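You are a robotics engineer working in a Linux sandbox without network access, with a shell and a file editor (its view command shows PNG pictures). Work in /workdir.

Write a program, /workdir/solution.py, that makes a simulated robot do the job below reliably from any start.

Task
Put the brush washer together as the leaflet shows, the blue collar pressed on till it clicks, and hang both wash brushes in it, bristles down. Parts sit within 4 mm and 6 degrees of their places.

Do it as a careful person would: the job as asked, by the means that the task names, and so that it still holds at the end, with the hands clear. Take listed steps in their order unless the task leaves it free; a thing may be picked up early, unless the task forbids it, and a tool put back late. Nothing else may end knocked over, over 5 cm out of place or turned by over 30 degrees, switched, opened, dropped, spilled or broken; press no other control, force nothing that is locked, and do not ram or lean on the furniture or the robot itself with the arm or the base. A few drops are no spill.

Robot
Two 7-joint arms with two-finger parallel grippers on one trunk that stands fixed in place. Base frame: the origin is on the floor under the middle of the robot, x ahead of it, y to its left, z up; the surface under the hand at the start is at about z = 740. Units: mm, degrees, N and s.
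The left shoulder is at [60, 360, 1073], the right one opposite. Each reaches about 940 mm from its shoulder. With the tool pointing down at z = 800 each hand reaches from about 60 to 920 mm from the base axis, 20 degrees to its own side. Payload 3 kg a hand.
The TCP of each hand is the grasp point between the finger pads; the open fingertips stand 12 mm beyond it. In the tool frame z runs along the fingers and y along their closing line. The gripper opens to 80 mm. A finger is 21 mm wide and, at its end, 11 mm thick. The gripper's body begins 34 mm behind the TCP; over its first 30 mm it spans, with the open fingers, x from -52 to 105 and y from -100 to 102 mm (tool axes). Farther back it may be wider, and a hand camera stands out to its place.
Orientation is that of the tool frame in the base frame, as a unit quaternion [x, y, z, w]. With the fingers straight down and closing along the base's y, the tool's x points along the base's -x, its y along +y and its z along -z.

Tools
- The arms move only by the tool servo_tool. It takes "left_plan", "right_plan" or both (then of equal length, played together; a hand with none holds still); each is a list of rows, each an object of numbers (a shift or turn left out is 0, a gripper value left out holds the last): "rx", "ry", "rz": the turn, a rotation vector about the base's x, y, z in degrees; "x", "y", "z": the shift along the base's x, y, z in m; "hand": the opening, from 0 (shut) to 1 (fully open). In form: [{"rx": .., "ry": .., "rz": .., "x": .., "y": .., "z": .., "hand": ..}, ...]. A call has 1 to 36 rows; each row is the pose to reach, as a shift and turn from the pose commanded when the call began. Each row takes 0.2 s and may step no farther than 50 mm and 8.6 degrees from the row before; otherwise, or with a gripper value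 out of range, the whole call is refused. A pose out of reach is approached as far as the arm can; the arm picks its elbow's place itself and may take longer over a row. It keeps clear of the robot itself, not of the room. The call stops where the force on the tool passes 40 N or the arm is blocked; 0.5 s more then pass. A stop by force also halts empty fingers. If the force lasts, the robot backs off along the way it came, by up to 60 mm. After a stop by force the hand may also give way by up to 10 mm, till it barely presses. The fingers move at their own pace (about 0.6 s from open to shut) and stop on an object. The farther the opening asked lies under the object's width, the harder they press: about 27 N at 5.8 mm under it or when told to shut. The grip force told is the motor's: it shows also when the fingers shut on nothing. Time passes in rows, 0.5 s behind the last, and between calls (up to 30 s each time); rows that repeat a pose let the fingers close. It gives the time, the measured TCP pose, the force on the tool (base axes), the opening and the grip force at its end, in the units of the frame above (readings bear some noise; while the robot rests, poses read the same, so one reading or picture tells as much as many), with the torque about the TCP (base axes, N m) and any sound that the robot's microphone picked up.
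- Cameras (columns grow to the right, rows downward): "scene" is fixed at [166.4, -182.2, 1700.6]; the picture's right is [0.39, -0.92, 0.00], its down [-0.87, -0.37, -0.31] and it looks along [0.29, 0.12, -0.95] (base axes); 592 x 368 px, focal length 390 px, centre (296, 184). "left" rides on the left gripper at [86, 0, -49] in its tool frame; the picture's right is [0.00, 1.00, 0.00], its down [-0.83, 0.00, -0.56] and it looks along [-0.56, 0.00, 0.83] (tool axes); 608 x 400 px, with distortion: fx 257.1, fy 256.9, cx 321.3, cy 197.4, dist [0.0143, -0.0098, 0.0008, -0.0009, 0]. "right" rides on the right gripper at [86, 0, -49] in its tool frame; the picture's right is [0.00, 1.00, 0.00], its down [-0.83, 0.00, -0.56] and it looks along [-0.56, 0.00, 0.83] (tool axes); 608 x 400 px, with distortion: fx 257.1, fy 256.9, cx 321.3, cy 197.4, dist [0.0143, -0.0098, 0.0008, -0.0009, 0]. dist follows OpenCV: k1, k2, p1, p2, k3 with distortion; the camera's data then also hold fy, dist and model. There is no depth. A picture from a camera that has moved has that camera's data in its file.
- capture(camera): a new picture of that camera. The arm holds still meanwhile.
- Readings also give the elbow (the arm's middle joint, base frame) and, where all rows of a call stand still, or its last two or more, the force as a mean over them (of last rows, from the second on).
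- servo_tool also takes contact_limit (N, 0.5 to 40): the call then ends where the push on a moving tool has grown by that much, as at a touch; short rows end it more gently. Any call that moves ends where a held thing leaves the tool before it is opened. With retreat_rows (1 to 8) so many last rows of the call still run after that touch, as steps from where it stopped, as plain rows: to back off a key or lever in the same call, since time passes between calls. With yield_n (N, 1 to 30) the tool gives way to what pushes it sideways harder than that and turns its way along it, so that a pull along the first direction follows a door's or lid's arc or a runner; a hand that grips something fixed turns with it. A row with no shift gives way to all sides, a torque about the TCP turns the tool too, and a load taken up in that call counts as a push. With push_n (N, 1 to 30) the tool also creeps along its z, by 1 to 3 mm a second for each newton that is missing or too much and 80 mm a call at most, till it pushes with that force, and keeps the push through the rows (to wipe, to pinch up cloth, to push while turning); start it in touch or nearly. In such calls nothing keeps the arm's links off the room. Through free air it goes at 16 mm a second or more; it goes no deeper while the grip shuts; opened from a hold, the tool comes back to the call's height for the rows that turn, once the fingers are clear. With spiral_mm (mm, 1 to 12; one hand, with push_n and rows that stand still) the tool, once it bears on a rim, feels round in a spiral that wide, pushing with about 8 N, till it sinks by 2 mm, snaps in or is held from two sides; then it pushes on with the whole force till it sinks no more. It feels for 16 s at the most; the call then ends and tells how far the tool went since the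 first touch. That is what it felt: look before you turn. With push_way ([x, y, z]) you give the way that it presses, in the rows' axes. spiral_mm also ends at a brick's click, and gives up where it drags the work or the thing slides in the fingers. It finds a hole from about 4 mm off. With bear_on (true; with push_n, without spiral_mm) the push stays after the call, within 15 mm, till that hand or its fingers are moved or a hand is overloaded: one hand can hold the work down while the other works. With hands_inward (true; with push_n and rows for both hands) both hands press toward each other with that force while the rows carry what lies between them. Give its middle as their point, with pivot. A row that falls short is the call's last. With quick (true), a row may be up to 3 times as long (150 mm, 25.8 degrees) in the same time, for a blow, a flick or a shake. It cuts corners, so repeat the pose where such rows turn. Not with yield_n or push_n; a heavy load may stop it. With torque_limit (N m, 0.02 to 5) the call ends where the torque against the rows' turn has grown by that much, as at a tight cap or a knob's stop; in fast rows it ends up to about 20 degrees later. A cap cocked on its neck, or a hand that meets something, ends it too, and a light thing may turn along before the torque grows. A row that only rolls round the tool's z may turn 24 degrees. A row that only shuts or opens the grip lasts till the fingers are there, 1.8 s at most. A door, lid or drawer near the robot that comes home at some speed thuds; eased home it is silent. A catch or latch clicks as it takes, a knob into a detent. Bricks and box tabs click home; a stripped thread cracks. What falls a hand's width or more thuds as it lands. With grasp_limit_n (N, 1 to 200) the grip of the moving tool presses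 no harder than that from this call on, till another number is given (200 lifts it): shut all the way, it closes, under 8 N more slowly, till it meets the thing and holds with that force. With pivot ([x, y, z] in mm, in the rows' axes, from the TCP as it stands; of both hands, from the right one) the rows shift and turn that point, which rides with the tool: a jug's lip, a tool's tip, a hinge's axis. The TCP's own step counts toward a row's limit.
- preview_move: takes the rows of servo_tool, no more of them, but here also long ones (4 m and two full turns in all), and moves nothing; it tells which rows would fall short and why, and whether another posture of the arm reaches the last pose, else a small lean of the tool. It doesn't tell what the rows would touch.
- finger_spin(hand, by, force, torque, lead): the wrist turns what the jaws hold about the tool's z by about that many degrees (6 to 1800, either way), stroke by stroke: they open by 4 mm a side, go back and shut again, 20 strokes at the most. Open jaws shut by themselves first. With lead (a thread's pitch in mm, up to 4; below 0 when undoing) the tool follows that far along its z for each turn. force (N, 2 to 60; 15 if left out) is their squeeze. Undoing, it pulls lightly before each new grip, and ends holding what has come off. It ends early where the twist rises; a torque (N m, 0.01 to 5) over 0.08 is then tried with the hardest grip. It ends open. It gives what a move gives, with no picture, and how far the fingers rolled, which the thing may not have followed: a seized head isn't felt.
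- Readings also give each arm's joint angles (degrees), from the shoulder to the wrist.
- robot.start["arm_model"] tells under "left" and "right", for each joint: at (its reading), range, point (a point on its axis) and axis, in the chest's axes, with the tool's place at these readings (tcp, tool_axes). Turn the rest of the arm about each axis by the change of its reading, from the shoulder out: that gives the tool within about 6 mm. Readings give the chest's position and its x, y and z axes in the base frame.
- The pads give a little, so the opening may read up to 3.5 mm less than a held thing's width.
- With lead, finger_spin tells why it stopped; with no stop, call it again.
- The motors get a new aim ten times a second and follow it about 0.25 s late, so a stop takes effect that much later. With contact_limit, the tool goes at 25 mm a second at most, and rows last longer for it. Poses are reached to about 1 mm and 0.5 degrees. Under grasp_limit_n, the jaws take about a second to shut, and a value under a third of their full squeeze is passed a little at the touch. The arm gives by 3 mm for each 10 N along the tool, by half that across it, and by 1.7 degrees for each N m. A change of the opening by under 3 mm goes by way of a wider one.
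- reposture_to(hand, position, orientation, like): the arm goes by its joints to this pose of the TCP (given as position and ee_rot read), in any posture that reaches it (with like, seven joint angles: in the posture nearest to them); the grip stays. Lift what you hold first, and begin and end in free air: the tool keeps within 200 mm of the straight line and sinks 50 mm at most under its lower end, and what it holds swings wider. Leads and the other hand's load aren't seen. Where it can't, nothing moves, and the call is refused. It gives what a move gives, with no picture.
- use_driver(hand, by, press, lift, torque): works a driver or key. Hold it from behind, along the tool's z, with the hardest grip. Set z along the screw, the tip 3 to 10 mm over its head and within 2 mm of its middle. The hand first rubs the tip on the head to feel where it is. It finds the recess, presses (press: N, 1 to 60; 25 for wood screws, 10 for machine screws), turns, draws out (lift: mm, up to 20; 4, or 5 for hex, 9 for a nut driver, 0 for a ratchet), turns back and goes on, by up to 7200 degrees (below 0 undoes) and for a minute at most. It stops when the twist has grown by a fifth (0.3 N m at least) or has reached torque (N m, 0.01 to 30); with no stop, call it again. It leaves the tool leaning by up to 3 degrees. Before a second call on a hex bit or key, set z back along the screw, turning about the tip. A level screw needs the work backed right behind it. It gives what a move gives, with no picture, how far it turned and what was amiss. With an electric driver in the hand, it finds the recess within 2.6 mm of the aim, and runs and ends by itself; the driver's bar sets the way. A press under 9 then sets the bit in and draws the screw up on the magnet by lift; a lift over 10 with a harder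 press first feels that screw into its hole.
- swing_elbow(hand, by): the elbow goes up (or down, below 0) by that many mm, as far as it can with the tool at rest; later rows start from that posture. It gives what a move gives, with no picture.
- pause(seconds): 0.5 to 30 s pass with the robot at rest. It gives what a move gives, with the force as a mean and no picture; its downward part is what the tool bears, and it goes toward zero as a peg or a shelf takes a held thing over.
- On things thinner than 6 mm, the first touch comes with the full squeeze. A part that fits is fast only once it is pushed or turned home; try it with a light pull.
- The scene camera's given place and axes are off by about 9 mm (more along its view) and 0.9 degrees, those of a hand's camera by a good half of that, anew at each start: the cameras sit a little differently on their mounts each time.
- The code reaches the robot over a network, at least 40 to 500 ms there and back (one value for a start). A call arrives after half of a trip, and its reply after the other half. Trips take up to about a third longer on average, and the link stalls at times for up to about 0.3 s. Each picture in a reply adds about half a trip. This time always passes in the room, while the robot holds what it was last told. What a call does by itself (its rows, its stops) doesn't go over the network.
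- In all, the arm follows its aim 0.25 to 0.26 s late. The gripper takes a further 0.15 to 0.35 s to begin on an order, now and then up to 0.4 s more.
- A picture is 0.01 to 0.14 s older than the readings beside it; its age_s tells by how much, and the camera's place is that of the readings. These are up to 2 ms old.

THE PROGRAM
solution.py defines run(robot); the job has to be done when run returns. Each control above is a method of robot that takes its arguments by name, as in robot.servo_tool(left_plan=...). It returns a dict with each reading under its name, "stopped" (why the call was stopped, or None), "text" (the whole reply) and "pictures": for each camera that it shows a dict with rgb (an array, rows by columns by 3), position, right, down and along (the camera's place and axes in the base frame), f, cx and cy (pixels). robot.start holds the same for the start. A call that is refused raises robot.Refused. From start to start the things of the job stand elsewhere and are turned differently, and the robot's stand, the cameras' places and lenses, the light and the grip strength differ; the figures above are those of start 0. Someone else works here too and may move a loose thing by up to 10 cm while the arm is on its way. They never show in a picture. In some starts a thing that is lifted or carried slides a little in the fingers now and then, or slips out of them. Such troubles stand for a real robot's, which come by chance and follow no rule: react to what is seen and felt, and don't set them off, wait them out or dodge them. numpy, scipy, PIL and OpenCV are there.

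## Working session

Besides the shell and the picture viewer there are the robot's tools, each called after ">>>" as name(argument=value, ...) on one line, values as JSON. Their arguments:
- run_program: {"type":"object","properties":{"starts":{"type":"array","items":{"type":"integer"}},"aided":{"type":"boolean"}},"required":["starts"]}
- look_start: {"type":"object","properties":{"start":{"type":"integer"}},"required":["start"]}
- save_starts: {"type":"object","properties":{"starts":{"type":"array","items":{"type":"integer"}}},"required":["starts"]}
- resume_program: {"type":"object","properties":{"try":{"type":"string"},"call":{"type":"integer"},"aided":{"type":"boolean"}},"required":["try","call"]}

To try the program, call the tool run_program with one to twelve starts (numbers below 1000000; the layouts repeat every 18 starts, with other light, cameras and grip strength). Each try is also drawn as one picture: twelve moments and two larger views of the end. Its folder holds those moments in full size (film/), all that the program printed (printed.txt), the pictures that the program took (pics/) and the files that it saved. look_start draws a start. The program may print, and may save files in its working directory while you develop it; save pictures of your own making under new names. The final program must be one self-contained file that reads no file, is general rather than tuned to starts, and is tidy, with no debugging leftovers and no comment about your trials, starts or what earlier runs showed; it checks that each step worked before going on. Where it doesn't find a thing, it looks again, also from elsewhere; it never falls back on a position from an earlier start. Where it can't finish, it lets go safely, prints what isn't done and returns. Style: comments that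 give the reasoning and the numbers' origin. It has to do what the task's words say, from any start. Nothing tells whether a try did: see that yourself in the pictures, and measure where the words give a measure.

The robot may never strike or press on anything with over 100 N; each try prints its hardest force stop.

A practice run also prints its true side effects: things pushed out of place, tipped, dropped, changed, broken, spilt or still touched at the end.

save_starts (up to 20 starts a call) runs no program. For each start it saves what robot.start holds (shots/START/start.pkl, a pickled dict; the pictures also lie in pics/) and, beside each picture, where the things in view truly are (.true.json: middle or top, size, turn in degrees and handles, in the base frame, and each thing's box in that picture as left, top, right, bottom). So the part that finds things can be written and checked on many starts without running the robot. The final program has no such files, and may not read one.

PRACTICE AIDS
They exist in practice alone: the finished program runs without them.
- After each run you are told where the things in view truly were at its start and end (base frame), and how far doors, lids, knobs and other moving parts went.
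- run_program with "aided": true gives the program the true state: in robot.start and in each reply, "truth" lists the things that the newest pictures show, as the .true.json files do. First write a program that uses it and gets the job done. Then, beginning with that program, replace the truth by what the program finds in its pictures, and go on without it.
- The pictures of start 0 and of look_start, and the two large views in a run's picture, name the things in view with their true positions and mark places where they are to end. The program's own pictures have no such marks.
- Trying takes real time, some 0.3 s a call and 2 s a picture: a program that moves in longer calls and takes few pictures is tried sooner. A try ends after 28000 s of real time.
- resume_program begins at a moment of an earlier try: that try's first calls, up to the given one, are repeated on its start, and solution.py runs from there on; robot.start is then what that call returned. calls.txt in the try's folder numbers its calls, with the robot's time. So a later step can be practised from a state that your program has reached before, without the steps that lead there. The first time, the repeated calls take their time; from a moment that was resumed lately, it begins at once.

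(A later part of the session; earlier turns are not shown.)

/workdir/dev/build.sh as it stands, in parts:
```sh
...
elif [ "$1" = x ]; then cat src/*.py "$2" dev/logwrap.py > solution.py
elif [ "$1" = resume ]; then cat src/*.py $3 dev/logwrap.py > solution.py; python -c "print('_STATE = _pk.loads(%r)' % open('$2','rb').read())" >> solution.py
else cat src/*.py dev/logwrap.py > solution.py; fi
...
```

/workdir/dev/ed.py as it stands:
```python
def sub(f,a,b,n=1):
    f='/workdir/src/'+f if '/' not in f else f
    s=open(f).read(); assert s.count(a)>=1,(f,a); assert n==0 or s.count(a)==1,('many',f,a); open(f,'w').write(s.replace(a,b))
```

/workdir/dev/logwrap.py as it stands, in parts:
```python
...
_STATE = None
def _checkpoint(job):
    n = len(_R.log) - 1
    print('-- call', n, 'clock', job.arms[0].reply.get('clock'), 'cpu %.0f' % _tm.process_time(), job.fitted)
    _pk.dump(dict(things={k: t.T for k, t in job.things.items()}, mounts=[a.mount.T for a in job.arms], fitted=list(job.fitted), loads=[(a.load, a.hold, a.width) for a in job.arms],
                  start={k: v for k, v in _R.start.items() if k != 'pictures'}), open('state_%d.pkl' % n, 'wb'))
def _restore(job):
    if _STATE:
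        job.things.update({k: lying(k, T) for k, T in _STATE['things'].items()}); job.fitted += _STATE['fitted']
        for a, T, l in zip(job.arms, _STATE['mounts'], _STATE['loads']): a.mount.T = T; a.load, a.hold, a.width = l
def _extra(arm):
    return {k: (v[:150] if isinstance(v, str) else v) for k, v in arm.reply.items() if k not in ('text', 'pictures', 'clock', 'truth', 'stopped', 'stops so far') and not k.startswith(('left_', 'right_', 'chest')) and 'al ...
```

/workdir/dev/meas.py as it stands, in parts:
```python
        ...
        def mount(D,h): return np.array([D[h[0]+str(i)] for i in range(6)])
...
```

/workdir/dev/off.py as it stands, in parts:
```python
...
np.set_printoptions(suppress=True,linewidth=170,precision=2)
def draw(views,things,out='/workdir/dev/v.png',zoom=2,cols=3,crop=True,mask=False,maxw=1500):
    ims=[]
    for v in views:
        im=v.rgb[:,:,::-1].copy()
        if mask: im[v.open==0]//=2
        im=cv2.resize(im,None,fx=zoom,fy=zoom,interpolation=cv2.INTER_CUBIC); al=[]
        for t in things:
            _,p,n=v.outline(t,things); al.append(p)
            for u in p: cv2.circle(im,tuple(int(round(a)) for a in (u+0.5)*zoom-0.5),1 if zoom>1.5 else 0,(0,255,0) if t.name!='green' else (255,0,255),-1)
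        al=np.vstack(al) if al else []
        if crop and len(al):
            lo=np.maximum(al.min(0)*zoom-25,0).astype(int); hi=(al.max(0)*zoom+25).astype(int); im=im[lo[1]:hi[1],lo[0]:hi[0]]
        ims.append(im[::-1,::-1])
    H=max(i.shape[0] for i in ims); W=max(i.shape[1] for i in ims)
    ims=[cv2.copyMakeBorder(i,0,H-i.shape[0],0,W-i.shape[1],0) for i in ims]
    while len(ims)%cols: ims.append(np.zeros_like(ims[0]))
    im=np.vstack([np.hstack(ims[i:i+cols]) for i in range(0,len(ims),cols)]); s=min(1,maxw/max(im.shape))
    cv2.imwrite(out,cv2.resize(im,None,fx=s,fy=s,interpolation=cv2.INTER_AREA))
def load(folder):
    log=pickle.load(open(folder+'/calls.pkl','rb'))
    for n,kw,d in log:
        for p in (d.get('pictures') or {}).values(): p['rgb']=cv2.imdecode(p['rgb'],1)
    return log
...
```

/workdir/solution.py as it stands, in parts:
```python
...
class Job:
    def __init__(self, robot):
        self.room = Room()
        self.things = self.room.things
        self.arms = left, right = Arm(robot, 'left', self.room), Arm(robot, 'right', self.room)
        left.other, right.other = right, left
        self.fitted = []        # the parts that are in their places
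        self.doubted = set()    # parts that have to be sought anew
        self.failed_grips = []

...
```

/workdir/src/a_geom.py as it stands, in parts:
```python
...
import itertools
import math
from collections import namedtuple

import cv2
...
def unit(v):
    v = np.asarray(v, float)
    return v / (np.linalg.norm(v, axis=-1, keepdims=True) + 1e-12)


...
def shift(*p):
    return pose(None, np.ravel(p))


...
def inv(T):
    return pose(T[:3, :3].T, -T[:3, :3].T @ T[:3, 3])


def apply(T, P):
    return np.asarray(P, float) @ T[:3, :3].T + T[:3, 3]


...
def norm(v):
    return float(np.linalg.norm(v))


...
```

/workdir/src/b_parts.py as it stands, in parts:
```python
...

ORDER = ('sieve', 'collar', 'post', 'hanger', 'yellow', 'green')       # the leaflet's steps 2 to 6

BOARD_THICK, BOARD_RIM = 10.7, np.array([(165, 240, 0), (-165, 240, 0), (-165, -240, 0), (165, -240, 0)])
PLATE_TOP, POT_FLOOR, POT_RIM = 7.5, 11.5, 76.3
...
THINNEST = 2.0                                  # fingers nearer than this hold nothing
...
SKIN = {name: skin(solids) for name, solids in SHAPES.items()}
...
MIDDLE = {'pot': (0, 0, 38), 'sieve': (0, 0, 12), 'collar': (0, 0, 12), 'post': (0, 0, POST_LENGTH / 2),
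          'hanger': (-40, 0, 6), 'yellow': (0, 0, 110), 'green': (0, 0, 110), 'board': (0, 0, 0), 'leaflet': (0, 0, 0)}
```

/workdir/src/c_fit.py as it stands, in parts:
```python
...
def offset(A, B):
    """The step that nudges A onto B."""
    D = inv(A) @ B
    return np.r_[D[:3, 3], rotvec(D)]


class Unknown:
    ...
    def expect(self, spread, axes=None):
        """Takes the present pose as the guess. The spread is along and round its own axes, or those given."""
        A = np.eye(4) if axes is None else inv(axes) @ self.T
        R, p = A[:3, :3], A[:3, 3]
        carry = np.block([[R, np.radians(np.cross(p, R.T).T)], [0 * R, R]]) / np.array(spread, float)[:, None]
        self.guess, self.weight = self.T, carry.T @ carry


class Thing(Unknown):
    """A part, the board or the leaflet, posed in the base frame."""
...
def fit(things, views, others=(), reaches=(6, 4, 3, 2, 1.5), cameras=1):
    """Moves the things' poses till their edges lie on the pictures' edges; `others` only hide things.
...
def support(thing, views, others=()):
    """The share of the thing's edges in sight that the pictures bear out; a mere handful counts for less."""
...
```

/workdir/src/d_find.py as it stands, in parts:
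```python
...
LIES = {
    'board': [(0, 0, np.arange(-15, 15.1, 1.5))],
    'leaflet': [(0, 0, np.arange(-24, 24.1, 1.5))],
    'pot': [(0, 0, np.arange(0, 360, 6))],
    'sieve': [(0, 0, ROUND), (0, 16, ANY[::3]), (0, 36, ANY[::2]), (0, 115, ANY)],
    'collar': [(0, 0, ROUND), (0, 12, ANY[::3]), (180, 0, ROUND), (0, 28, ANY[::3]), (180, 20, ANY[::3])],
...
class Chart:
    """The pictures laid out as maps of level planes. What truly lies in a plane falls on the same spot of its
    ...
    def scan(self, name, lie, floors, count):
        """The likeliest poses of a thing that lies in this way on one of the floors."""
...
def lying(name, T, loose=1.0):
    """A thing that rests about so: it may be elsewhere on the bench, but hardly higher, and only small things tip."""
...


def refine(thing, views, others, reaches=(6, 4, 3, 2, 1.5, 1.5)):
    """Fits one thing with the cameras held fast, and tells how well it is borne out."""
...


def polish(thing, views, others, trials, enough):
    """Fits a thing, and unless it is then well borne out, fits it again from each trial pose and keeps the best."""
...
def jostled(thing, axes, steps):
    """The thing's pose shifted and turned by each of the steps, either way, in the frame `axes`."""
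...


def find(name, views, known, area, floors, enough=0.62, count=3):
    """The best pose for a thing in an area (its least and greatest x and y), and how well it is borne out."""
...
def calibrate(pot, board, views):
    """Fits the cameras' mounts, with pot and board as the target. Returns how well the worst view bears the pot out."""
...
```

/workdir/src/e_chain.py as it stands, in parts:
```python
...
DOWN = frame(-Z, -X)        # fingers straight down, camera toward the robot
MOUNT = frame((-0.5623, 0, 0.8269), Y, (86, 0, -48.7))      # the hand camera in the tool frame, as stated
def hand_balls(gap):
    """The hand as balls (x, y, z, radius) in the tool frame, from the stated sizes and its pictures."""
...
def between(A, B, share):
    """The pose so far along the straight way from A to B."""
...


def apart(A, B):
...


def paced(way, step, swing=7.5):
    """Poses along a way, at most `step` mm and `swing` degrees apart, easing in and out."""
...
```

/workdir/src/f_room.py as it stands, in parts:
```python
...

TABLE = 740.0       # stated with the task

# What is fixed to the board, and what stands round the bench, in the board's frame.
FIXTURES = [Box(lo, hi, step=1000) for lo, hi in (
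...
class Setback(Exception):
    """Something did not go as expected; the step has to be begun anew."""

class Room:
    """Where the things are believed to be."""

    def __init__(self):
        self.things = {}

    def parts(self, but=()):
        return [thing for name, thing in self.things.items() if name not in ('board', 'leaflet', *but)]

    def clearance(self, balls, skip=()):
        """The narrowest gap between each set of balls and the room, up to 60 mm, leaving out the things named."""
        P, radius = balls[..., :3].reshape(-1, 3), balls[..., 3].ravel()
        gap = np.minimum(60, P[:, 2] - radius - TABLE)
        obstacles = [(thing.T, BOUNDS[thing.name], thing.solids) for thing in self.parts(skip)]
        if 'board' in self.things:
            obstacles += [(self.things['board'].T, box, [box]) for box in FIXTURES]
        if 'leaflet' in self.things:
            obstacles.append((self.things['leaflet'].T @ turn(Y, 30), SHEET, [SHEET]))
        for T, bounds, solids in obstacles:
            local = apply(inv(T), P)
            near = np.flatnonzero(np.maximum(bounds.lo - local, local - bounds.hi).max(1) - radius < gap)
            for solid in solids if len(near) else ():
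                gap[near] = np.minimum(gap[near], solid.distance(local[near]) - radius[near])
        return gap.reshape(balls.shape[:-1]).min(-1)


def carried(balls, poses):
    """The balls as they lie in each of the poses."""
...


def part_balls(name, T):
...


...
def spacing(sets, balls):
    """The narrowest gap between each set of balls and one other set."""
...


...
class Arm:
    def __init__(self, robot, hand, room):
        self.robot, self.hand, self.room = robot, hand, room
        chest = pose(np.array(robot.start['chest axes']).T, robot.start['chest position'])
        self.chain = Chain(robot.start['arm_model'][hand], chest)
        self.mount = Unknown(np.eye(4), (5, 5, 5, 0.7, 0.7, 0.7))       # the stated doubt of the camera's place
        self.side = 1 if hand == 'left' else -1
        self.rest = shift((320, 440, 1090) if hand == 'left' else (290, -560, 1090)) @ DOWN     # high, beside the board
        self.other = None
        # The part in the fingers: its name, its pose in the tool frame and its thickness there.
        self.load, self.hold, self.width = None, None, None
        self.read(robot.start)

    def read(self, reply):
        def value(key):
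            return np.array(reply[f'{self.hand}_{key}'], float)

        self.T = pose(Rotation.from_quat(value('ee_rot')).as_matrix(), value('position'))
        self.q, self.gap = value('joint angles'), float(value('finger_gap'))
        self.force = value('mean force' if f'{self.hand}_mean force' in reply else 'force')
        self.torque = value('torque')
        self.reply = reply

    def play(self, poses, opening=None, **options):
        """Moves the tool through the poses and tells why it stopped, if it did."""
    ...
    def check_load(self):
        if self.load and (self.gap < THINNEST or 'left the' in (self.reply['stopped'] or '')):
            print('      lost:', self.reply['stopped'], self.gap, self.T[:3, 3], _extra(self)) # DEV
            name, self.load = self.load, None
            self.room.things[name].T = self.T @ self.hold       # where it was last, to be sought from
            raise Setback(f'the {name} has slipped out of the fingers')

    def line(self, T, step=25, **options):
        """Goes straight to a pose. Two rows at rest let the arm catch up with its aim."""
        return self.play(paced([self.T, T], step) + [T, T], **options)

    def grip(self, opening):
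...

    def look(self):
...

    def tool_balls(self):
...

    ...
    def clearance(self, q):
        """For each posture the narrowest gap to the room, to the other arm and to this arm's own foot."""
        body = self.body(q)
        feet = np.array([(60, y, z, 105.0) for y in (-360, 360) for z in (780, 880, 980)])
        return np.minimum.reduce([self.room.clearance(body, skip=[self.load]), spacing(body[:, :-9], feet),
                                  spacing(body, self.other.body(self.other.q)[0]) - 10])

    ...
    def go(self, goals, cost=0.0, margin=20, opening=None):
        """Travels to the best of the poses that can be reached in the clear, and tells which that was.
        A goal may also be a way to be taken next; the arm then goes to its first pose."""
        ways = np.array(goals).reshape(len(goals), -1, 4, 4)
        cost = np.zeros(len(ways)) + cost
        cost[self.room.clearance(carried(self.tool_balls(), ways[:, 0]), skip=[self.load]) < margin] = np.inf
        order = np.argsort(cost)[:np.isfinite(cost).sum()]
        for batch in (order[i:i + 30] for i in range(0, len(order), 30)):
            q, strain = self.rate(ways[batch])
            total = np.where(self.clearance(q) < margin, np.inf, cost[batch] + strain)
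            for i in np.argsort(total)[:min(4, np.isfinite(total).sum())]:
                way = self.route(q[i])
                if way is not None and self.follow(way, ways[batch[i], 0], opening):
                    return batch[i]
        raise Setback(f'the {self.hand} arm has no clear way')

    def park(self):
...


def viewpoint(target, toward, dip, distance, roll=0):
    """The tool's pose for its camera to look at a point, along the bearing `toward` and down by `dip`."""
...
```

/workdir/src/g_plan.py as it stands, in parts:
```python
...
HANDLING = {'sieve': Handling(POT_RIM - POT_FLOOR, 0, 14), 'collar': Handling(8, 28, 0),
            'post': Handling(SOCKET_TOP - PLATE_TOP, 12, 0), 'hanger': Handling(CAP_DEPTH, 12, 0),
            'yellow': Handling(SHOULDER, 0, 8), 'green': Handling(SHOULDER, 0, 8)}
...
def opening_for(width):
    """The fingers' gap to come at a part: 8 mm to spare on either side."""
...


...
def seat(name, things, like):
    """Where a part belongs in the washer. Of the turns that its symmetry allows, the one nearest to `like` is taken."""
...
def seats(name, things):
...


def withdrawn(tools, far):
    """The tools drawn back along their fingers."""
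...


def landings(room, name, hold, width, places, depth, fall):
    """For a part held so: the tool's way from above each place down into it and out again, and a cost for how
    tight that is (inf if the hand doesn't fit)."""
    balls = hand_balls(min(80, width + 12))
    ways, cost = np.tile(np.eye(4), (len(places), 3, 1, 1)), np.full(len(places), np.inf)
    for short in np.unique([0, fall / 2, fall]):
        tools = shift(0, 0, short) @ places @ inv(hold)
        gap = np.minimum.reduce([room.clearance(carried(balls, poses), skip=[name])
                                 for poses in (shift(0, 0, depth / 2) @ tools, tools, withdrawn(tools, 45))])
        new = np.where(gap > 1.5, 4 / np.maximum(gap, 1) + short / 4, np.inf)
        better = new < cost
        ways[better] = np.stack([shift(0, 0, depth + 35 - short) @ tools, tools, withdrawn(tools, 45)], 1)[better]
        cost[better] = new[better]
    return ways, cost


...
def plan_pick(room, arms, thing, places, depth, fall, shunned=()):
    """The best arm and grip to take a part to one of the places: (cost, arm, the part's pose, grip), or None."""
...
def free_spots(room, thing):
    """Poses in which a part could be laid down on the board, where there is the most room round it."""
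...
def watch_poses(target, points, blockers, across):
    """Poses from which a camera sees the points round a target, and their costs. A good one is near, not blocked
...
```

```bash
cd /workdir; cat > src/h_job.py <<'E'


# ------------------------------------------------- keeping track of the things

class Eyes:
    """Finds the things with the hand cameras and keeps their poses up to date."""

    def __init__(self, robot):
        self.room = Room()
        self.things = self.room.things
        self.arms = left, right = Arm(robot, 'left', self.room), Arm(robot, 'right', self.room)
        left.other, right.other = right, left
        self.fitted = []        # the parts that are in their places
        self.doubted = set()    # things that have to be sought anew

    def others(self, name):
        return [thing for thing in self.things.values() if thing.name != name]

    def gaze(self, arm, target, toward, dip, distance):
        """A picture of a point from about this side, or from as near to that as the arm can get."""
        options = list(itertools.product((0, 20, -20, 45, -45, 80, -80), (0, 12, -12), (0, 50, 110)))
        goals = [viewpoint(target, toward + a, dip + b, distance + c) for a, b, c in options]
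        costs = [abs(a) / 15 + abs(b) / 10 + c / 60 for a, b, c in options]
        if apart(arm.other.T, goals[0])[0] < 420:
            arm.other.park()
        arm.go(goals, costs, margin=30, opening=80)
        return arm.look()

    def look_round(self, spot, sides):
        """Pictures of a spot from several sides, each a bearing, a dip and a distance, by an empty hand."""
        arm = min((arm for arm in self.arms if not arm.load), key=lambda arm: -arm.side * spot[1])
        views = []
        for side in sides:
            try:
                views.append(self.gaze(arm, spot, *side))
            except NoWay:
                continue
        return views

    def survey(self):
        """Finds board, leaflet and pot, calibrates both hand cameras on them, and then finds the parts."""
        self.things.clear()
        views, level = [], TABLE + BOARD_THICK
        for x, out, z in ((430, 200, 1080), (380, 260, 1120), (520, 170, 1130)):
            for arm in sorted(self.arms, key=lambda arm: arm.side * arm.T[1, 3]):
                arm.go([shift(x, 30 + arm.side * out, z) @ DOWN], opening=80)
                views.append(arm.look())

            def best(name, area, floor):        # uncalibrated cameras disagree, so each view is searched alone
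                return max((find(name, [view], [], area, [floor], count=2) for view in views), key=lambda r: r[1])

            board, board_score = best('board', ((330, -280), (820, 320)), level)
            if board_score > 0.5:
                middle = board.middle[:2]
                leaflet, leaflet_score = best('leaflet', (middle + (160, -220), middle + (340, 220)), TABLE)
                pot, pot_score = best('pot', (middle - (200, 280), middle + (200, 280)), level)
                if min(leaflet_score, pot_score) > 0.45:
                    break
        else:
            raise Setback('the board, the leaflet or the pot is not to be seen')
        pot, board = (lying(thing.name, shift(0, 0, level - thing.T[2, 3]) @ thing.T) for thing in (pot, board))
        self.things.update(pot=pot, board=board, leaflet=leaflet)
        # A mount's error shows only as the hand turns, so the pot is viewed from well apart and at several slants.
        close, above = [], []
        for arm in self.arms:
            for toward, dip in ((-80, 35), (0, 40), (70, 65)):
                close.append(self.gaze(arm, pot.middle, arm.side * toward, dip, 230))
            above.append(self.gaze(arm, apply(board.T, (10, 170 * arm.side, 0)), 0, 80, 340))
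        views = close + views[-2:] + above
        score = calibrate(pot, board, views)
        print('calibrated %.2f' % score, [offset(np.eye(4), a.mount.T) for a in self.arms], pot.T[:3, 3], board.T[:3, 3]) # DEV
        if score < 0.45:
            raise Setback('the pictures of the pot disagree')
        self.things['leaflet'] = lying('leaflet', leaflet.T)
        refine(self.things['leaflet'], views, [pot], (8, 6, 4, 3, 2, 1.5))
        bench = board.middle[:2] - (230, 480), board.middle[:2] + (300, 480)
        for name in ('collar', 'hanger', 'yellow', 'green', 'sieve', 'post'):      # the plain ones last, by elimination
            if not self.spot(name, views, bench):
                self.doubted.add(name)

    def spot(self, name, views, area):
        """Seeks a loose part in the pictures, and notes it if it is there."""
        level = self.things['board'].T[2, 3]
        floors = [level, level - BOARD_THICK] + [level + 8] * (name in ('post', 'yellow', 'green'))     # on its rests
        thing, score = find(name, views, self.others(name), area, floors)
        print('   spot', name, '%.2f' % score, thing and (thing.middle, thing.T[:3, 2])) # DEV
        if score > 0.5:
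            self.things[name] = thing
        return score > 0.5

    def move_washer(self, T):
        """Gives the pot this pose, and takes what is in it along."""
        step = T @ inv(self.things['pot'].T)
        for name in ('pot', *self.fitted):
            self.things[name].T = step @ self.things[name].T

    def see_washer(self, views, slack=3):
        """Fits the pot anew, and tells how well it is borne out."""
        pot = Thing('pot', self.things['pot'].T, (slack, slack, 0.3, 0.05, 0.05, slack))
        fit([pot], views, self.room.parts(), cameras=0)
        self.move_washer(pot.T)
        return support(pot, views, self.room.parts())

    def spot_washer(self, views, area):
        """Seeks the pot, with what is in it, in the pictures."""
        before = self.things['pot'].T
        loose = [thing for thing in self.others('pot') if thing.name not in self.fitted]
        found = []
        for T in [before] + Chart('pot', views, loose, area).scan('pot', LIES['pot'][0], [before[2, 3]], 8):
            self.move_washer(T)
            self.see_washer(views, 10)
            found.append((self.see_washer(views), self.things['pot'].T))
        score, T = max(found, key=lambda row: row[0])
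        print('   spot washer %.2f' % score, T[:3, 3]) # DEV
        self.move_washer(T if score > 0.5 else before)
        return score > 0.5

    def seek(self, name):
        """Looks for a thing that is not where it was thought to be: round there first, then all over the bench."""
        board = self.things['board'].T
        last = self.things['pot'] if name == 'pot' else self.things.pop(name, None)
        spots = [] if last is None else [np.r_[last.middle[:2], TABLE + 20]]
        spots += [apply(board, (x, y, 0)) for x, y in ((0, 0), (-60, 230), (-60, -230), (150, 230), (150, -230))]
        for spot in spots:
            views = self.look_round(spot, ((-50, 55, 330), (50, 55, 330), (0, 80, 330)))
            area = spot[:2] - 260, spot[:2] + 260
            if views and (self.spot_washer(views, area) if name == 'pot' else self.spot(name, views, area)):
                self.doubted.discard(name)
                return
        raise Setback(f'the {name} is not to be found')

    def still_there(self, thing, view):
        """Fits a part in a new close view, and tells whether it lies where it did."""
        before = thing.T
        thing.expect((2, 2, 0.7, 1.5, 1.5, 2), shift(thing.middle))
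        score = refine(thing, [view], self.others(thing.name))
        moved = np.linalg.norm(apply(thing.T, SKIN[thing.name]) - apply(before, SKIN[thing.name]), axis=1).max()
        print('   there', thing.name, '%.2f moved %.1f' % (score, moved), offset(before, thing.T)) # DEV
        return score > 0.4 and moved < 5

    def see_held(self, arm):
        """Measures, with both cameras, how the part lies in the fingers and where its place is."""
        name, views = arm.load, [arm.look(), arm.other.look()]
        # The pads fix a part sideways; between them it may slide and swivel.
        part = self.things[name] = Thing(name, arm.T @ arm.hold, (4, 0.7, 4, 1.5, 8, 1.5), arm.T)
        everything = self.room.parts()
        slides = [(0, 0, 0, 0, swivel, 0) for swivel in (6, 13, 21, 30)]
        slides += [(x, 0, z, 0, 0, 0) for far in (5, 10, 16) for x, z in ((far, 0), (0, far), (far, far), (far, -far))]
        score = polish(part, views, everything, jostled(part, arm.T, slides), 0.6)
        pot_score = self.see_washer(views)
        if pot_score < 0.4:
            self.doubted.add('pot')
            raise Setback('the pot is not where it was')
        if score < 0.4:
            raise Setback(f'the {name} is not to be made out in the fingers')
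        pot, bearer = Thing('pot', self.things['pot'].T, (3, 3, 0.3, 0.05, 0.05, 2)), self.things[BEARER[name]]
        bearer.expect((0.7, 0.7, 0.5, 0.8, 0.8, 1.5))       # the play in the joints below it
        fit([part, pot] + [bearer] * (bearer.name != 'pot'), views, everything, (3, 2, 1.5, 1.5))
        self.things['pot'].T = pot.T
        print('   held', name, 'score %.2f pot %.2f' % (score, pot_score), 'slid', offset(arm.T, part.T @ inv(arm.hold)), 'off', offset(seat(name, self.things, part.T), part.T), np.array([support(t, [v], everything) for t in (part, bearer) for v in views])) # DEV
        arm.hold = inv(arm.T) @ part.T

    def in_place(self, name, views):
        """Fits a part where it should sit in the washer, and tells whether it does."""
        start = seat(name, self.things, self.things[name].T)
        part = Thing(name, start, (2, 2, 3, 3, 3, 3), shift(apply(start, MIDDLE[name])))
        score = polish(part, views, self.room.parts(), jostled(part, shift(part.middle), [
            (0, 0, 3, 0, 0, 0), (0, 0, 0, 4, 0, 0), (0, 0, 0, 0, 4, 0)]), 0.6)
        place = seat(name, self.things, part.T)
        off, askew = norm(part.middle - apply(place, MIDDLE[name])), apart(part.T, place)[1]
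        print('   in place', name, '%.2f off %.1f askew %.1f' % (score, off, askew), offset(place, part.T), 'in pot', offset(self.things['pot'].T, part.T)[:3]) # DEV
        if score > 0.4:
            self.things[name] = part
        return score > 0.4 and off < 3.5 and askew < 5.5       # the task allows 4 mm and 6 degrees

    def inspect(self, names):
        """Looks at the washer afresh from three sides, and tells which of these parts are not in their places."""
        spot = apply(self.things['pot'].T, (0, 0, 90))
        views = self.look_round(spot, ((-65, 35, 270), (65, 35, 270), (0, 60, 270)))
        if not views or self.see_washer(views) < 0.4:
            self.doubted.add('pot')
            raise Setback('the pot is not where it was')
        return [name for name in names if not self.in_place(name, views)]


# -------------------------------------------------------------------- the job

class Job(Eyes):
    TRIES = 8       # setbacks on one step before it is given up

    def __init__(self, robot):
        super().__init__(robot)
        self.failed_grips = []
        self.setbacks = Counter()

    # -- picking

    def pick(self, name):
        """Takes a part so that it can go into the washer. If it lies too awkwardly, it is first laid down elsewhere."""
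        for detours in range(3):
            thing, (depth, _, fall) = self.things[name], HANDLING[name]
            plan = plan_pick(self.room, self.arms, thing, seats(name, self.things), depth, fall, self.failed_grips)
            if plan is None or (plan[0] > 11 and not detours):      # the usual plans cost 2 to 8
                detour = plan_pick(self.room, self.arms, thing, free_spots(self.room, thing), 10, 6, self.failed_grips)
                if detour:
                    self.lay_down(self.take(thing, *detour[1:]))
                    self.seek(name)
                    continue
            if plan is None:
                break
            return self.take(thing, *plan[1:])
        self.doubted.add(name)
        raise Setback(f'no grip on the {name} leads to its place')

    def take(self, thing, arm, lie, grip):
        name, thing.T = thing.name, lie
        tool = lie @ grip.tool
        # Till the part is in the hand, any setback means that it is sought anew and this grip is thought less of.
        self.doubted.add(name)
        self.failed_grips.append(tool)
        arm.other.park()
        arm.go([[withdrawn(tool, far), tool, shift(0, 0, 60) @ tool] for far in (50, 70, 95)], (0, 1, 2), 12,
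               opening_for(grip.width))
        # It is looked at from close by, and again between the fingers, as someone may have moved it meanwhile.
        for _ in range(2):
            if not self.still_there(thing, arm.look()):
                raise Setback(f'the {name} is not where it was')
            tool = thing.T @ grip.tool
            if max(apart(arm.T, tool)) > 1.5 and arm.line(tool, contact_limit=6):
                raise Setback(f'the hand touched something on its way to the {name}')
        arm.grip(0)
        print('   gap', arm.gap, 'miss', offset(tool, arm.T), arm.force) # DEV
        if not -4.5 < arm.gap - grip.width < 3:     # the pads give by up to 3.5 mm
            raise Setback(f'the fingers did not close on the {name} as they should')
        self.doubted.discard(name)
        self.failed_grips.pop()
        hold = inv(arm.T) @ thing.T
        # Closing centres the part between the pads.
        arm.load, arm.hold, arm.width = name, shift(0, -apply(hold, (0, 0, grip.tool[2, 3]))[1], 0) @ hold, grip.width
        arm.line(shift(0, 0, 60) @ arm.T, step=18)
        return arm

    def let_go(self, arm):
        """Opens the fingers a little and draws them back."""
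        self.things[arm.load].T, arm.load = arm.T @ arm.hold, None
        arm.grip(min(80, arm.width + 12))
        arm.line(withdrawn(arm.T, 50), contact_limit=10)

    def lay_down(self, arm):
        """Puts the held part on a free spot of the board."""
        thing = self.things[arm.load]
        thing.T = arm.T @ arm.hold
        ways, tight = landings(self.room, arm.load, arm.hold, arm.width, free_spots(self.room, thing), 10, 6)
        arm.other.park()
        lowest = ways[arm.go(ways, tight, margin=8), 1]
        arm.line(shift(0, 0, -1) @ lowest, contact_limit=4)
        self.doubted.add(thing.name)
        self.let_go(arm)

    # -- placing

    def post_watcher(self, arm, place):
        """Sends the other hand to look from the side at where the part goes in."""
        name = arm.load
        mouth = place[:3, 3] + HANDLING[name].depth * Z
        points = mouth + np.array([(0, 0, 0), (0, 0, 10), (0, 0, -15), (0, 0, 25), (0, 0, 50)])
        body = arm.body(arm.q)[0]
        blockers = np.vstack([carried(hand_balls(arm.gap), [arm.T, shift(0, 0, -30) @ arm.T]).reshape(-1, 4), body[-9:]])
        if name == 'post':      # the pot may stand in front of its socket
            blockers = np.vstack([blockers, [(*apply(self.things['pot'].T, (0, 0, z)), 46) for z in (30, 50)]])
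        own_sight = unit((mouth - (arm.T @ MOUNT)[:3, 3]) * (1, 1, 0))
        poses, costs = watch_poses(mouth, points, blockers, own_sight)
        # The working hand will go lower yet, and then back; the watcher must stay clear of all that.
        seated = place @ inv(arm.hold)
        swept = carried(hand_balls(80), [arm.T, between(arm.T, seated, 0.5), seated, withdrawn(seated, 55)]).reshape(-1, 4)
        order = np.argsort(costs)[:450]
        poses, costs = np.array(poses)[order], costs[order]
        costs[spacing(carried(hand_balls(80)[::2], poses), swept[::2]) < APART + 10 * min(self.setbacks[name], 4)] = np.inf
        i = arm.other.go(poses, costs, opening=80)
        print('   watcher cost %.1f' % costs[i], (poses[i] @ MOUNT)[:3, 3] - mouth, 'own', own_sight, arm.other.q) # DEV

    def aim(self, arm, height):
        """The tool's pose for the part to be so high over its place."""
        return shift(0, 0, height) @ seat(arm.load, self.things, arm.T @ arm.hold) @ inv(arm.hold)

    def height(self, arm):
        return apply(arm.T @ arm.hold, (0, 0, 0))[2] - seat(arm.load, self.things, arm.T @ arm.hold)[2, 3]

    def tell(self, arm, what): # DEV
        print('  ', what, 'h %.1f' % self.height(arm), 'off', offset(self.aim(arm, self.height(arm)) @ arm.hold, arm.T @ arm.hold), 'F', arm.force, 'tq', arm.torque, 'gap', arm.gap, _extra(arm)) # DEV

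    def bring(self, arm):
        """Carries the part over its place and measures it there. Tells how far short of its place the hand must stop."""
        name, (depth, _, fall) = arm.load, HANDLING[arm.load]
        for _ in range(3):
            places, planned = seats(name, self.things), arm.hold
            ways, tight = landings(self.room, name, arm.hold, arm.width, places, depth, fall)
            arm.other.park()
            i = arm.go(ways, tight, margin=8)
            self.post_watcher(arm, places[i])
            self.see_held(arm)
            # If it has slid in the fingers, the hand may no longer fit where it was planned to go.
            way, tight = landings(self.room, name, arm.hold, arm.width,
                                  np.array([seat(name, self.things, arm.T @ arm.hold)]), depth, fall)
            if np.isfinite(tight[0]) and apart(planned, arm.hold)[1] < 10:
                return way[0, 1, 2, 3] - self.aim(arm, 0)[2, 3]
        raise NoWay(f'the {name} does not keep its place in the fingers')

    def align(self, arm):
        """Brings the part to just above where it goes in, correcting by sight."""
        depth = HANDLING[arm.load].depth
        arm.line(self.aim(arm, depth + 7), contact_limit=6)
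        for _ in range(3):
            self.see_held(arm)
            goal = self.aim(arm, depth + 3)
            far = norm((goal @ arm.hold - arm.T @ arm.hold)[:2, 3])
            arm.line(goal, contact_limit=6)
            if far < 0.8:       # the arm does not land more exactly than that
                break
        self.tell(arm, 'hover') # DEV

    def insert(self, arm, short):
        """Lowers the part into its place and presses it home, till the cameras show it there."""
        name, (depth, press, _) = arm.load, HANDLING[arm.load]
        arm.heard.clear()
        for attempt in range(3):
            self.align(arm)
            arm.line(self.aim(arm, short or -3), contact_limit=5)
            self.tell(arm, 'lowered') # DEV
            if self.height(arm) > depth - 3:        # it stands on the rim of its hole
                if not attempt:
                    continue
                arm.play([arm.T] * 3, push_n=10, push_way=[0, 0, -1], spiral_mm=3)
                self.tell(arm, 'spiral') # DEV
            clicked = name != 'collar' or 'snap' in arm.heard
            if press and self.height(arm) < depth - 3 and (self.height(arm) > 1 or not clicked):
                arm.play([arm.T] * 15, push_n=press, push_way=[0, 0, -1])
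                self.tell(arm, 'pressed') # DEV
            self.see_held(arm)
            if self.height(arm) < short + (2 if press else 5) or 'snap' in arm.heard and name == 'collar':
                return
            arm.line(shift(0, 0, depth + 5 - self.height(arm)) @ arm.T, contact_limit=10)
        raise Setback(f'the {name} does not go in')

    def install(self, name):
        arm = next((arm for arm in self.arms if arm.load), None) or self.pick(name)
        try:
            short = self.bring(arm)
        except NoWay:       # not with this grip
            self.lay_down(arm)
            raise
        _checkpoint(self) # DEV
        self.insert(arm, short if short > 1 else 0)
        self.doubted.add(name)
        self.let_go(arm)
        views = [arm.look(), arm.other.look()]
        self.see_washer(views)
        if not self.in_place(name, views) and self.inspect([name]):
            raise Setback(f'the {name} did not stay in its place')
        self.doubted.discard(name)
        self.fitted.append(name)

    # -- going on after a setback

    def back_off(self):
        """Takes the hands out from among the things, the way they came in."""
        for arm in self.arms:
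            if arm.load:
                near = norm((self.aim(arm, 0) - arm.T)[:2, 3]) < 30
                rise = HANDLING[arm.load].depth + 35 - self.height(arm) if near else 25 - arm.clearance(arm.q)[0]
                if rise > 5:
                    arm.line(shift(0, 0, rise) @ arm.T, contact_limit=15)
                continue
            if THINNEST < arm.gap < 70 and arm.squeeze > 5:
                arm.grip(min(80, arm.gap + 14))
            if self.room.clearance(carried(arm.tool_balls(), [arm.T]))[0] < 25:
                arm.line(withdrawn(arm.T, 55), contact_limit=15)

    def step(self, name):
        """Does one step of the job: the survey, fitting a part, or the last look at the whole."""
        if name == 'survey':
            self.survey()
            return
        for thing in sorted(self.doubted, key=lambda thing: thing != 'pot'):
            if thing in ('pot', name):
                self.seek(thing)
        if name in ORDER:
            self.install(name)
            return
        for arm in self.arms:
            arm.park()
        amiss = self.inspect(ORDER)
        if amiss:
            raise Setback(f'not in place: {", ".join(amiss)}')

    def do(self):
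        """Works through the steps, and tells which are left undone."""
        steps = ['survey', *ORDER, 'last look']
        if self.things: steps = [s for s in steps[1:] if s not in self.fitted] # DEV
        while steps and self.setbacks[steps[0]] < self.TRIES:
            try:
                if self.setbacks[steps[0]]:
                    self.back_off()
                _checkpoint(self) # DEV
                self.step(steps[0])
                steps.pop(0)
            except Setback as setback:
                print(f'{steps[0]}: {setback}')
                _setback(self) # DEV
                self.setbacks[steps[0]] += 1
        return steps

    def leave(self):
        """Puts down what is still held and takes both hands clear, as far as that can be done."""
        for action in (self.back_off, *(functools.partial(self.clear_hand, arm) for arm in 2 * self.arms)):
            try:
                action()
            except Setback as setback:
                print(setback)

    def clear_hand(self, arm):
        if arm.load:
            try:
                self.lay_down(arm)
            except NoWay:       # then it goes straight down, till it rests on whatever is there
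                arm.line(shift(0, 0, TABLE - part_balls(arm.load, arm.T @ arm.hold)[:, 2].min()) @ arm.T, contact_limit=4)
                self.let_go(arm)
        arm.park()


def run(robot):
    job = Job(robot)
    _restore(job) # DEV
    try:
        undone = job.do()
    finally:
        job.leave()
    print(f'Not done: {", ".join(undone)}.' if undone else 'The brush washer is put together, with both brushes in it.')
E
cd dev; python - <<'E'
from ed import sub
sub('a_geom.py',"from collections import namedtuple","from collections import Counter, namedtuple")
sub('b_parts.py',"# the leaflet's steps 2 to 6\n","# the leaflet's steps 2 to 6\nBEARER = {'sieve': 'pot', 'collar': 'pot', 'post': 'pot', 'hanger': 'post', 'yellow': 'hanger', 'green': 'hanger'}\n")
sub('f_room.py','''class Room:
''','''class NoWay(Setback):
    """An arm cannot get where it should."""


class Room:
''')
sub('f_room.py',"TABLE = 740.0       # stated with the task\n","TABLE = 740.0       # stated with the task\nAPART = 60.0        # the robot halts an arm whose hand comes within about 50 mm of the other one\n")
sub('f_room.py',"self.other.body(self.other.q)[0]) - 10])","self.other.body(self.other.q)[0]) - (APART - 22)])")
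sub('f_room.py',"raise Setback(f'the {self.hand} arm has no clear way')","raise NoWay(f'the {self.hand} arm has no clear way')")
sub('f_room.py',"        self.read(robot.start)\n","        self.heard = []\n        self.read(robot.start)\n")
sub('f_room.py','''        self.force = value('mean force' if f'{self.hand}_mean force' in reply else 'force')
        self.torque = value('torque')
        self.reply = reply
''','''        self.force = value('mean force' if f'{self.hand}_mean force' in reply else 'force') # DEV
        self.torque = value('torque') # DEV
        self.squeeze, self.reply = float(value('grasp_force')), reply
        self.heard += re.findall(r'\\w+', str(reply.get('heard', '')))
        if reply.get('heard'): print('      heard', reply['heard']) # DEV
''')
sub('a_geom.py',"import math\n","import math\nimport re\n")
sub('f_room.py','''        if self.load and (self.gap < THINNEST or 'left the' in (self.reply['stopped'] or '')):
            print('      lost:', self.reply['stopped'], self.gap, self.T[:3, 3], _extra(self)) # DEV
''','''        if self.load and THINNEST < self.gap < self.width - 5:      # the fingers may still be closing
            stopped = self.reply['stopped']
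            self.read(dict(self.robot.pause(seconds=1), stopped=stopped))
        if self.load and self.gap < THINNEST:
            print('      lost:', self.reply['stopped'], self.gap, self.T[:3, 3], _extra(self)) # DEV
''')
sub('f_room.py',"            raise Setback(f'the {name} has slipped out of the fingers')","            self.room.doubted.add(name)\n            raise Setback(f'the {name} has slipped out of the fingers')")
sub('f_room.py','''        self.things = {}
''','''        self.things = {}
        self.doubted = set()        # things that have to be sought anew
''')
sub('h_job.py','''        self.things = self.room.things
''','''        self.things, self.doubted = self.room.things, self.room.doubted
''')
sub('h_job.py',"        self.doubted = set()    # things that have to be sought anew\n","")
sub('f_room.py','''        return self.play(paced([self.T, T], step) + [T, T], **options)
''','''        stopped = self.play(paced([self.T, T], step) + [T, T], **options)
        if not stopped and max(apart(self.T, T)) > 8:
            print('      short', apart(self.T, T), _extra(self)) # DEV
            raise Setback(f'the {self.hand} arm fell short')
        return stopped
''')
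sub('g_plan.py',"shift(0, 0, depth + 35 - short)","shift(0, 0, depth + 40 - short)")
sub('/workdir/dev/logwrap.py',"def _restore(job):","""def _setback(job):
    print('!! setback at call', len(_R.log) - 1, [(a.hand, a.load, a.gap, a.T[:3, 3]) for a in job.arms], job.doubted)
    globals()['_N'] = globals().get('_N', 0) + 1
    if _N > _MAXN: job.TRIES = 0
_MAXN = 10
def _restore(job):""")
sub('/workdir/dev/logwrap.py',"fitted=list(job.fitted),","fitted=list(job.fitted), doubted=set(job.doubted),")
sub('/workdir/dev/logwrap.py',"job.fitted += _STATE['fitted']","job.fitted += _STATE['fitted']; job.doubted.update(_STATE.get('doubted', ()))")
sub('/workdir/dev/logwrap.py',"n = len(_R.log) - 1\n","n = len(_R.log) - 1 + (_STATE or {}).get('n', 0)\n")
sub('/workdir/dev/logwrap.py',"_pk.dump(dict(things=","_pk.dump(dict(n=n, things=")
E
python - <<'E'
import pickle
S=pickle.load(open('/workdir/runs/009_start8/state_69.pkl','rb')); S['doubted']={'post'}; S['n']=69
import numpy as np
S['things']['post'][:3,3]+=(270,150,0)
pickle.dump(S,open('/workdir/dev/s.pkl','wb'))
E
cd ..; echo '_MAXN = 2' > dev/x_stop.py; sed -i 's|cat src/\*.py $3 dev/logwrap.py|cat src/*.py dev/logwrap.py $3|' dev/build.sh; dev/build.sh resume dev/s.pkl dev/x_stop.py
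```

```text
1730 solution.py
```

>>> resume_program(try="009_start8", call=69)

```text
start 8: the program ran to its end; ended at 246 s after 26 calls; force stops 0; side effects: none; picture: runs/010_start8/film.png
truly, at the start (base frame, mm): washer pot middle [501.0, 44.0, 789.0], turned -75.0 degrees; scrub sieve middle [326.0, -33.0, 785.0], turned -16.0 degrees; square post middle [615.0, 30.0, 764.0], turned -65.0 degrees; brush hanger middle [678.0, 89.0, 762.0], turned 127.0 degrees; green wash brush middle [460.0, -175.0, 765.0], turned -89.0 degrees; yellow wash brush middle [459.0, -110.0, 765.0], turned -89.0 degrees; splash collar middle [425.0, 246.0, 763.0], turned -127.0 degrees; brush washer board middle [505.0, 22.0, 753.0], turned -89.0 degrees; brush washer leaflet middle [851.0, 80.0, 873.0], turned -91.0 degrees
truly, at the end (base frame, mm): washer pot middle [501.0, 44.0, 789.0], turned -75.0 degrees; scrub sieve middle [498.0, 54.0, 805.0], turned -35.0 degrees; square post middle [615.0, 30.0, 764.0], turned -85.0 degrees; brush hanger middle [678.0, 89.0, 762.0], turned 127.0 degrees; green wash brush middle [460.0, -175.0, 765.0], turned -89.0 degrees; yellow wash brush middle [459.0, -110.0, 765.0], turned -89.0 degrees; splash collar middle [498.0, 55.0, 832.0], turned -142.0 degrees
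-- call 69 clock 167.8 cpu 1 ['sieve', 'collar']
   spot post 0.76 (array([616.17,  29.07, 764.4 ]), array([-0.03,  1.  , -0.  ]))
post: no grip on the post leads to its place
!! setback at call 7 [('left', None, 79.8, array([ 608.3,   23.6, 1005.3])), ('right', None, 71.4, array([ 291.2, -559.7, 1089.8]))] {'post'}
-- call 76 clock 185.2 cpu 7 ['sieve', 'collar']
   spot post 0.73 (array([615.76,  29.23, 763.85]), array([-0.03,  1.  ,  0.01]))
   plan post right cost 7.6 grip at [ 11.  -0. 120.] along [-0.84  0.   -0.54] x [ 0.54 -0.   -0.84]
   there post 0.81 moved 0.5 [-0.27 -0.39 -0.14 -0.02  0.09  0.42]
post: the hand touched something on its way to the post
!! setback at call 17 [('left', None, 79.8, array([ 320.8,  439.5, 1089.3])), ('right', None, 25.9, array([613.9, -26.3, 775. ]))] {'post'}
-- call 87 clock 208.8 cpu 13 ['sieve', 'collar']
   spot post 0.75 (array([616.29,  29.12, 763.99]), array([-0.03,  1.  , -0.  ]))
post: no grip on the post leads to its place
!! setback at call 25 [('left', None, 79.8, array([ 617.5,   29. , 1005.6])), ('right', None, 25.9, array([ 289.4, -559.4, 1090.2]))] {'post'}
Not done: post, hanger, yellow, green, last look.
calls 27 pictures 10 real 101 cpu 20
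```

```bash
cd /workdir; cat > dev/lg.py <<'E'
from off import *
log=load(sys.argv[1]); a,b=int(sys.argv[2]),int(sys.argv[3])
for i,(n,kw,d) in list(enumerate(log))[a:b+1]:
    h=kw.get('hand') or kw.get('camera') or ('left' if 'left_plan' in kw else 'right')
    print(i,n,h,{k:(len(v) if k.endswith('plan') else v) for k,v in kw.items() if k not in('position','orientation','like','hand','camera')},d.get('clock'),d.get(h+'_position'),'F',d.get(h+'_force'),'tq',d.get(h+'_torque'),'gap',d.get(h+'_finger_gap'),(d.get('stopped') or '')[:150],{k[:40]:str(v)[:100] for k,v in d.items() if k not in ('text','pictures','clock','stopped','taken','truth') and not k.startswith(('left_','right_','chest','stopped')) and 'allow' not in k} or '')
E
cat > dev/pic.py <<'E'
# pic.py run scale cols call[:x,y,w,h] ...  -> dev/v.png
from off import *
log=load(sys.argv[1]); s=float(sys.argv[2]); cols=int(sys.argv[3]); ims=[]
for a in sys.argv[4:]:
    i,*c=a.split(':'); d=log[int(i)][2]; im=list(d['pictures'].values())[0]['rgb'][::-1,::-1,::-1]
    if c: x,y,w,h=map(int,c[0].split(',')); im=im[y:y+h,x:x+w]
    im=cv2.resize(im,None,fx=s,fy=s,interpolation=cv2.INTER_CUBIC if s>1 else cv2.INTER_AREA); cv2.putText(im,i,(4,16),0,0.55,(0,0,255),2); ims.append(im)
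H=max(i.shape[0] for i in ims); W=max(i.shape[1] for i in ims)
ims=[cv2.copyMakeBorder(i,0,H-i.shape[0],0,W-i.shape[1],0) for i in ims]
while len(ims)%cols: ims.append(np.zeros_like(ims[0]))
cv2.imwrite('/workdir/dev/v.png',np.vstack([np.hstack(ims[i:i+cols]) for i in range(0,len(ims),cols)]))
E
cd dev; python lg.py ../runs/010_start8 13 19; python pic.py ../runs/010_start8 1.3 1 16; ls ../runs/010_start8/film ../runs/010_start8
```

```text
13 capture left {} None None F None tq None gap None  
14 servo_tool left {'left_plan': 17} 208.8 [320.8, 439.5, 1089.3] F [0.4, 0.8, 0.6] tq [0.01, 0.07, 0.0] gap 79.8  
15 servo_tool right {'right_plan': 20} 213.8 [597.8, -54.2, 813.3] F [0.7, -0.2, 1.0] tq [0.01, 0.02, 0.0] gap 25.9  
16 capture right {} None None F None tq None gap None  
17 servo_tool right {'right_plan': 7, 'contact_limit': 6} 216.9 [613.9, -26.3, 775.0] F [-0.4, 0.2, 1.2] tq [-0.04, 0.11, -0.02] gap 25.9 stopped in row 6 (right hand): the force on the tool changed by as much as was asked; the commanded pose now lies on the row's line, as far along as t 
18 servo_tool right {'right_plan': 7, 'contact_limit': 15} 220.1 [598.7, -57.3, 818.2] F [-0.1, 0.3, 0.2] tq [0.0, -0.01, 0.02] gap 25.9  
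19 servo_tool right {'right_plan': 20} 225.1 [289.4, -559.4, 1090.2] F [-0.1, -0.4, 0.6] tq [0.02, 0.0, 0.03] gap 25.9  
../runs/010_start8:
calls.pkl
calls.txt
film
film.png
pics
printed.txt
solution.py
state_69.pkl
state_76.pkl
state_87.pkl

../runs/010_start8/film:
00_0s.png
01_13s.png
02_38s.png
03_53s.png
04_92s.png
05_106s.png
06_131s.png
07_152s.png
08_173s.png
09_197s.png
10_233s.png
11_246s.png
```

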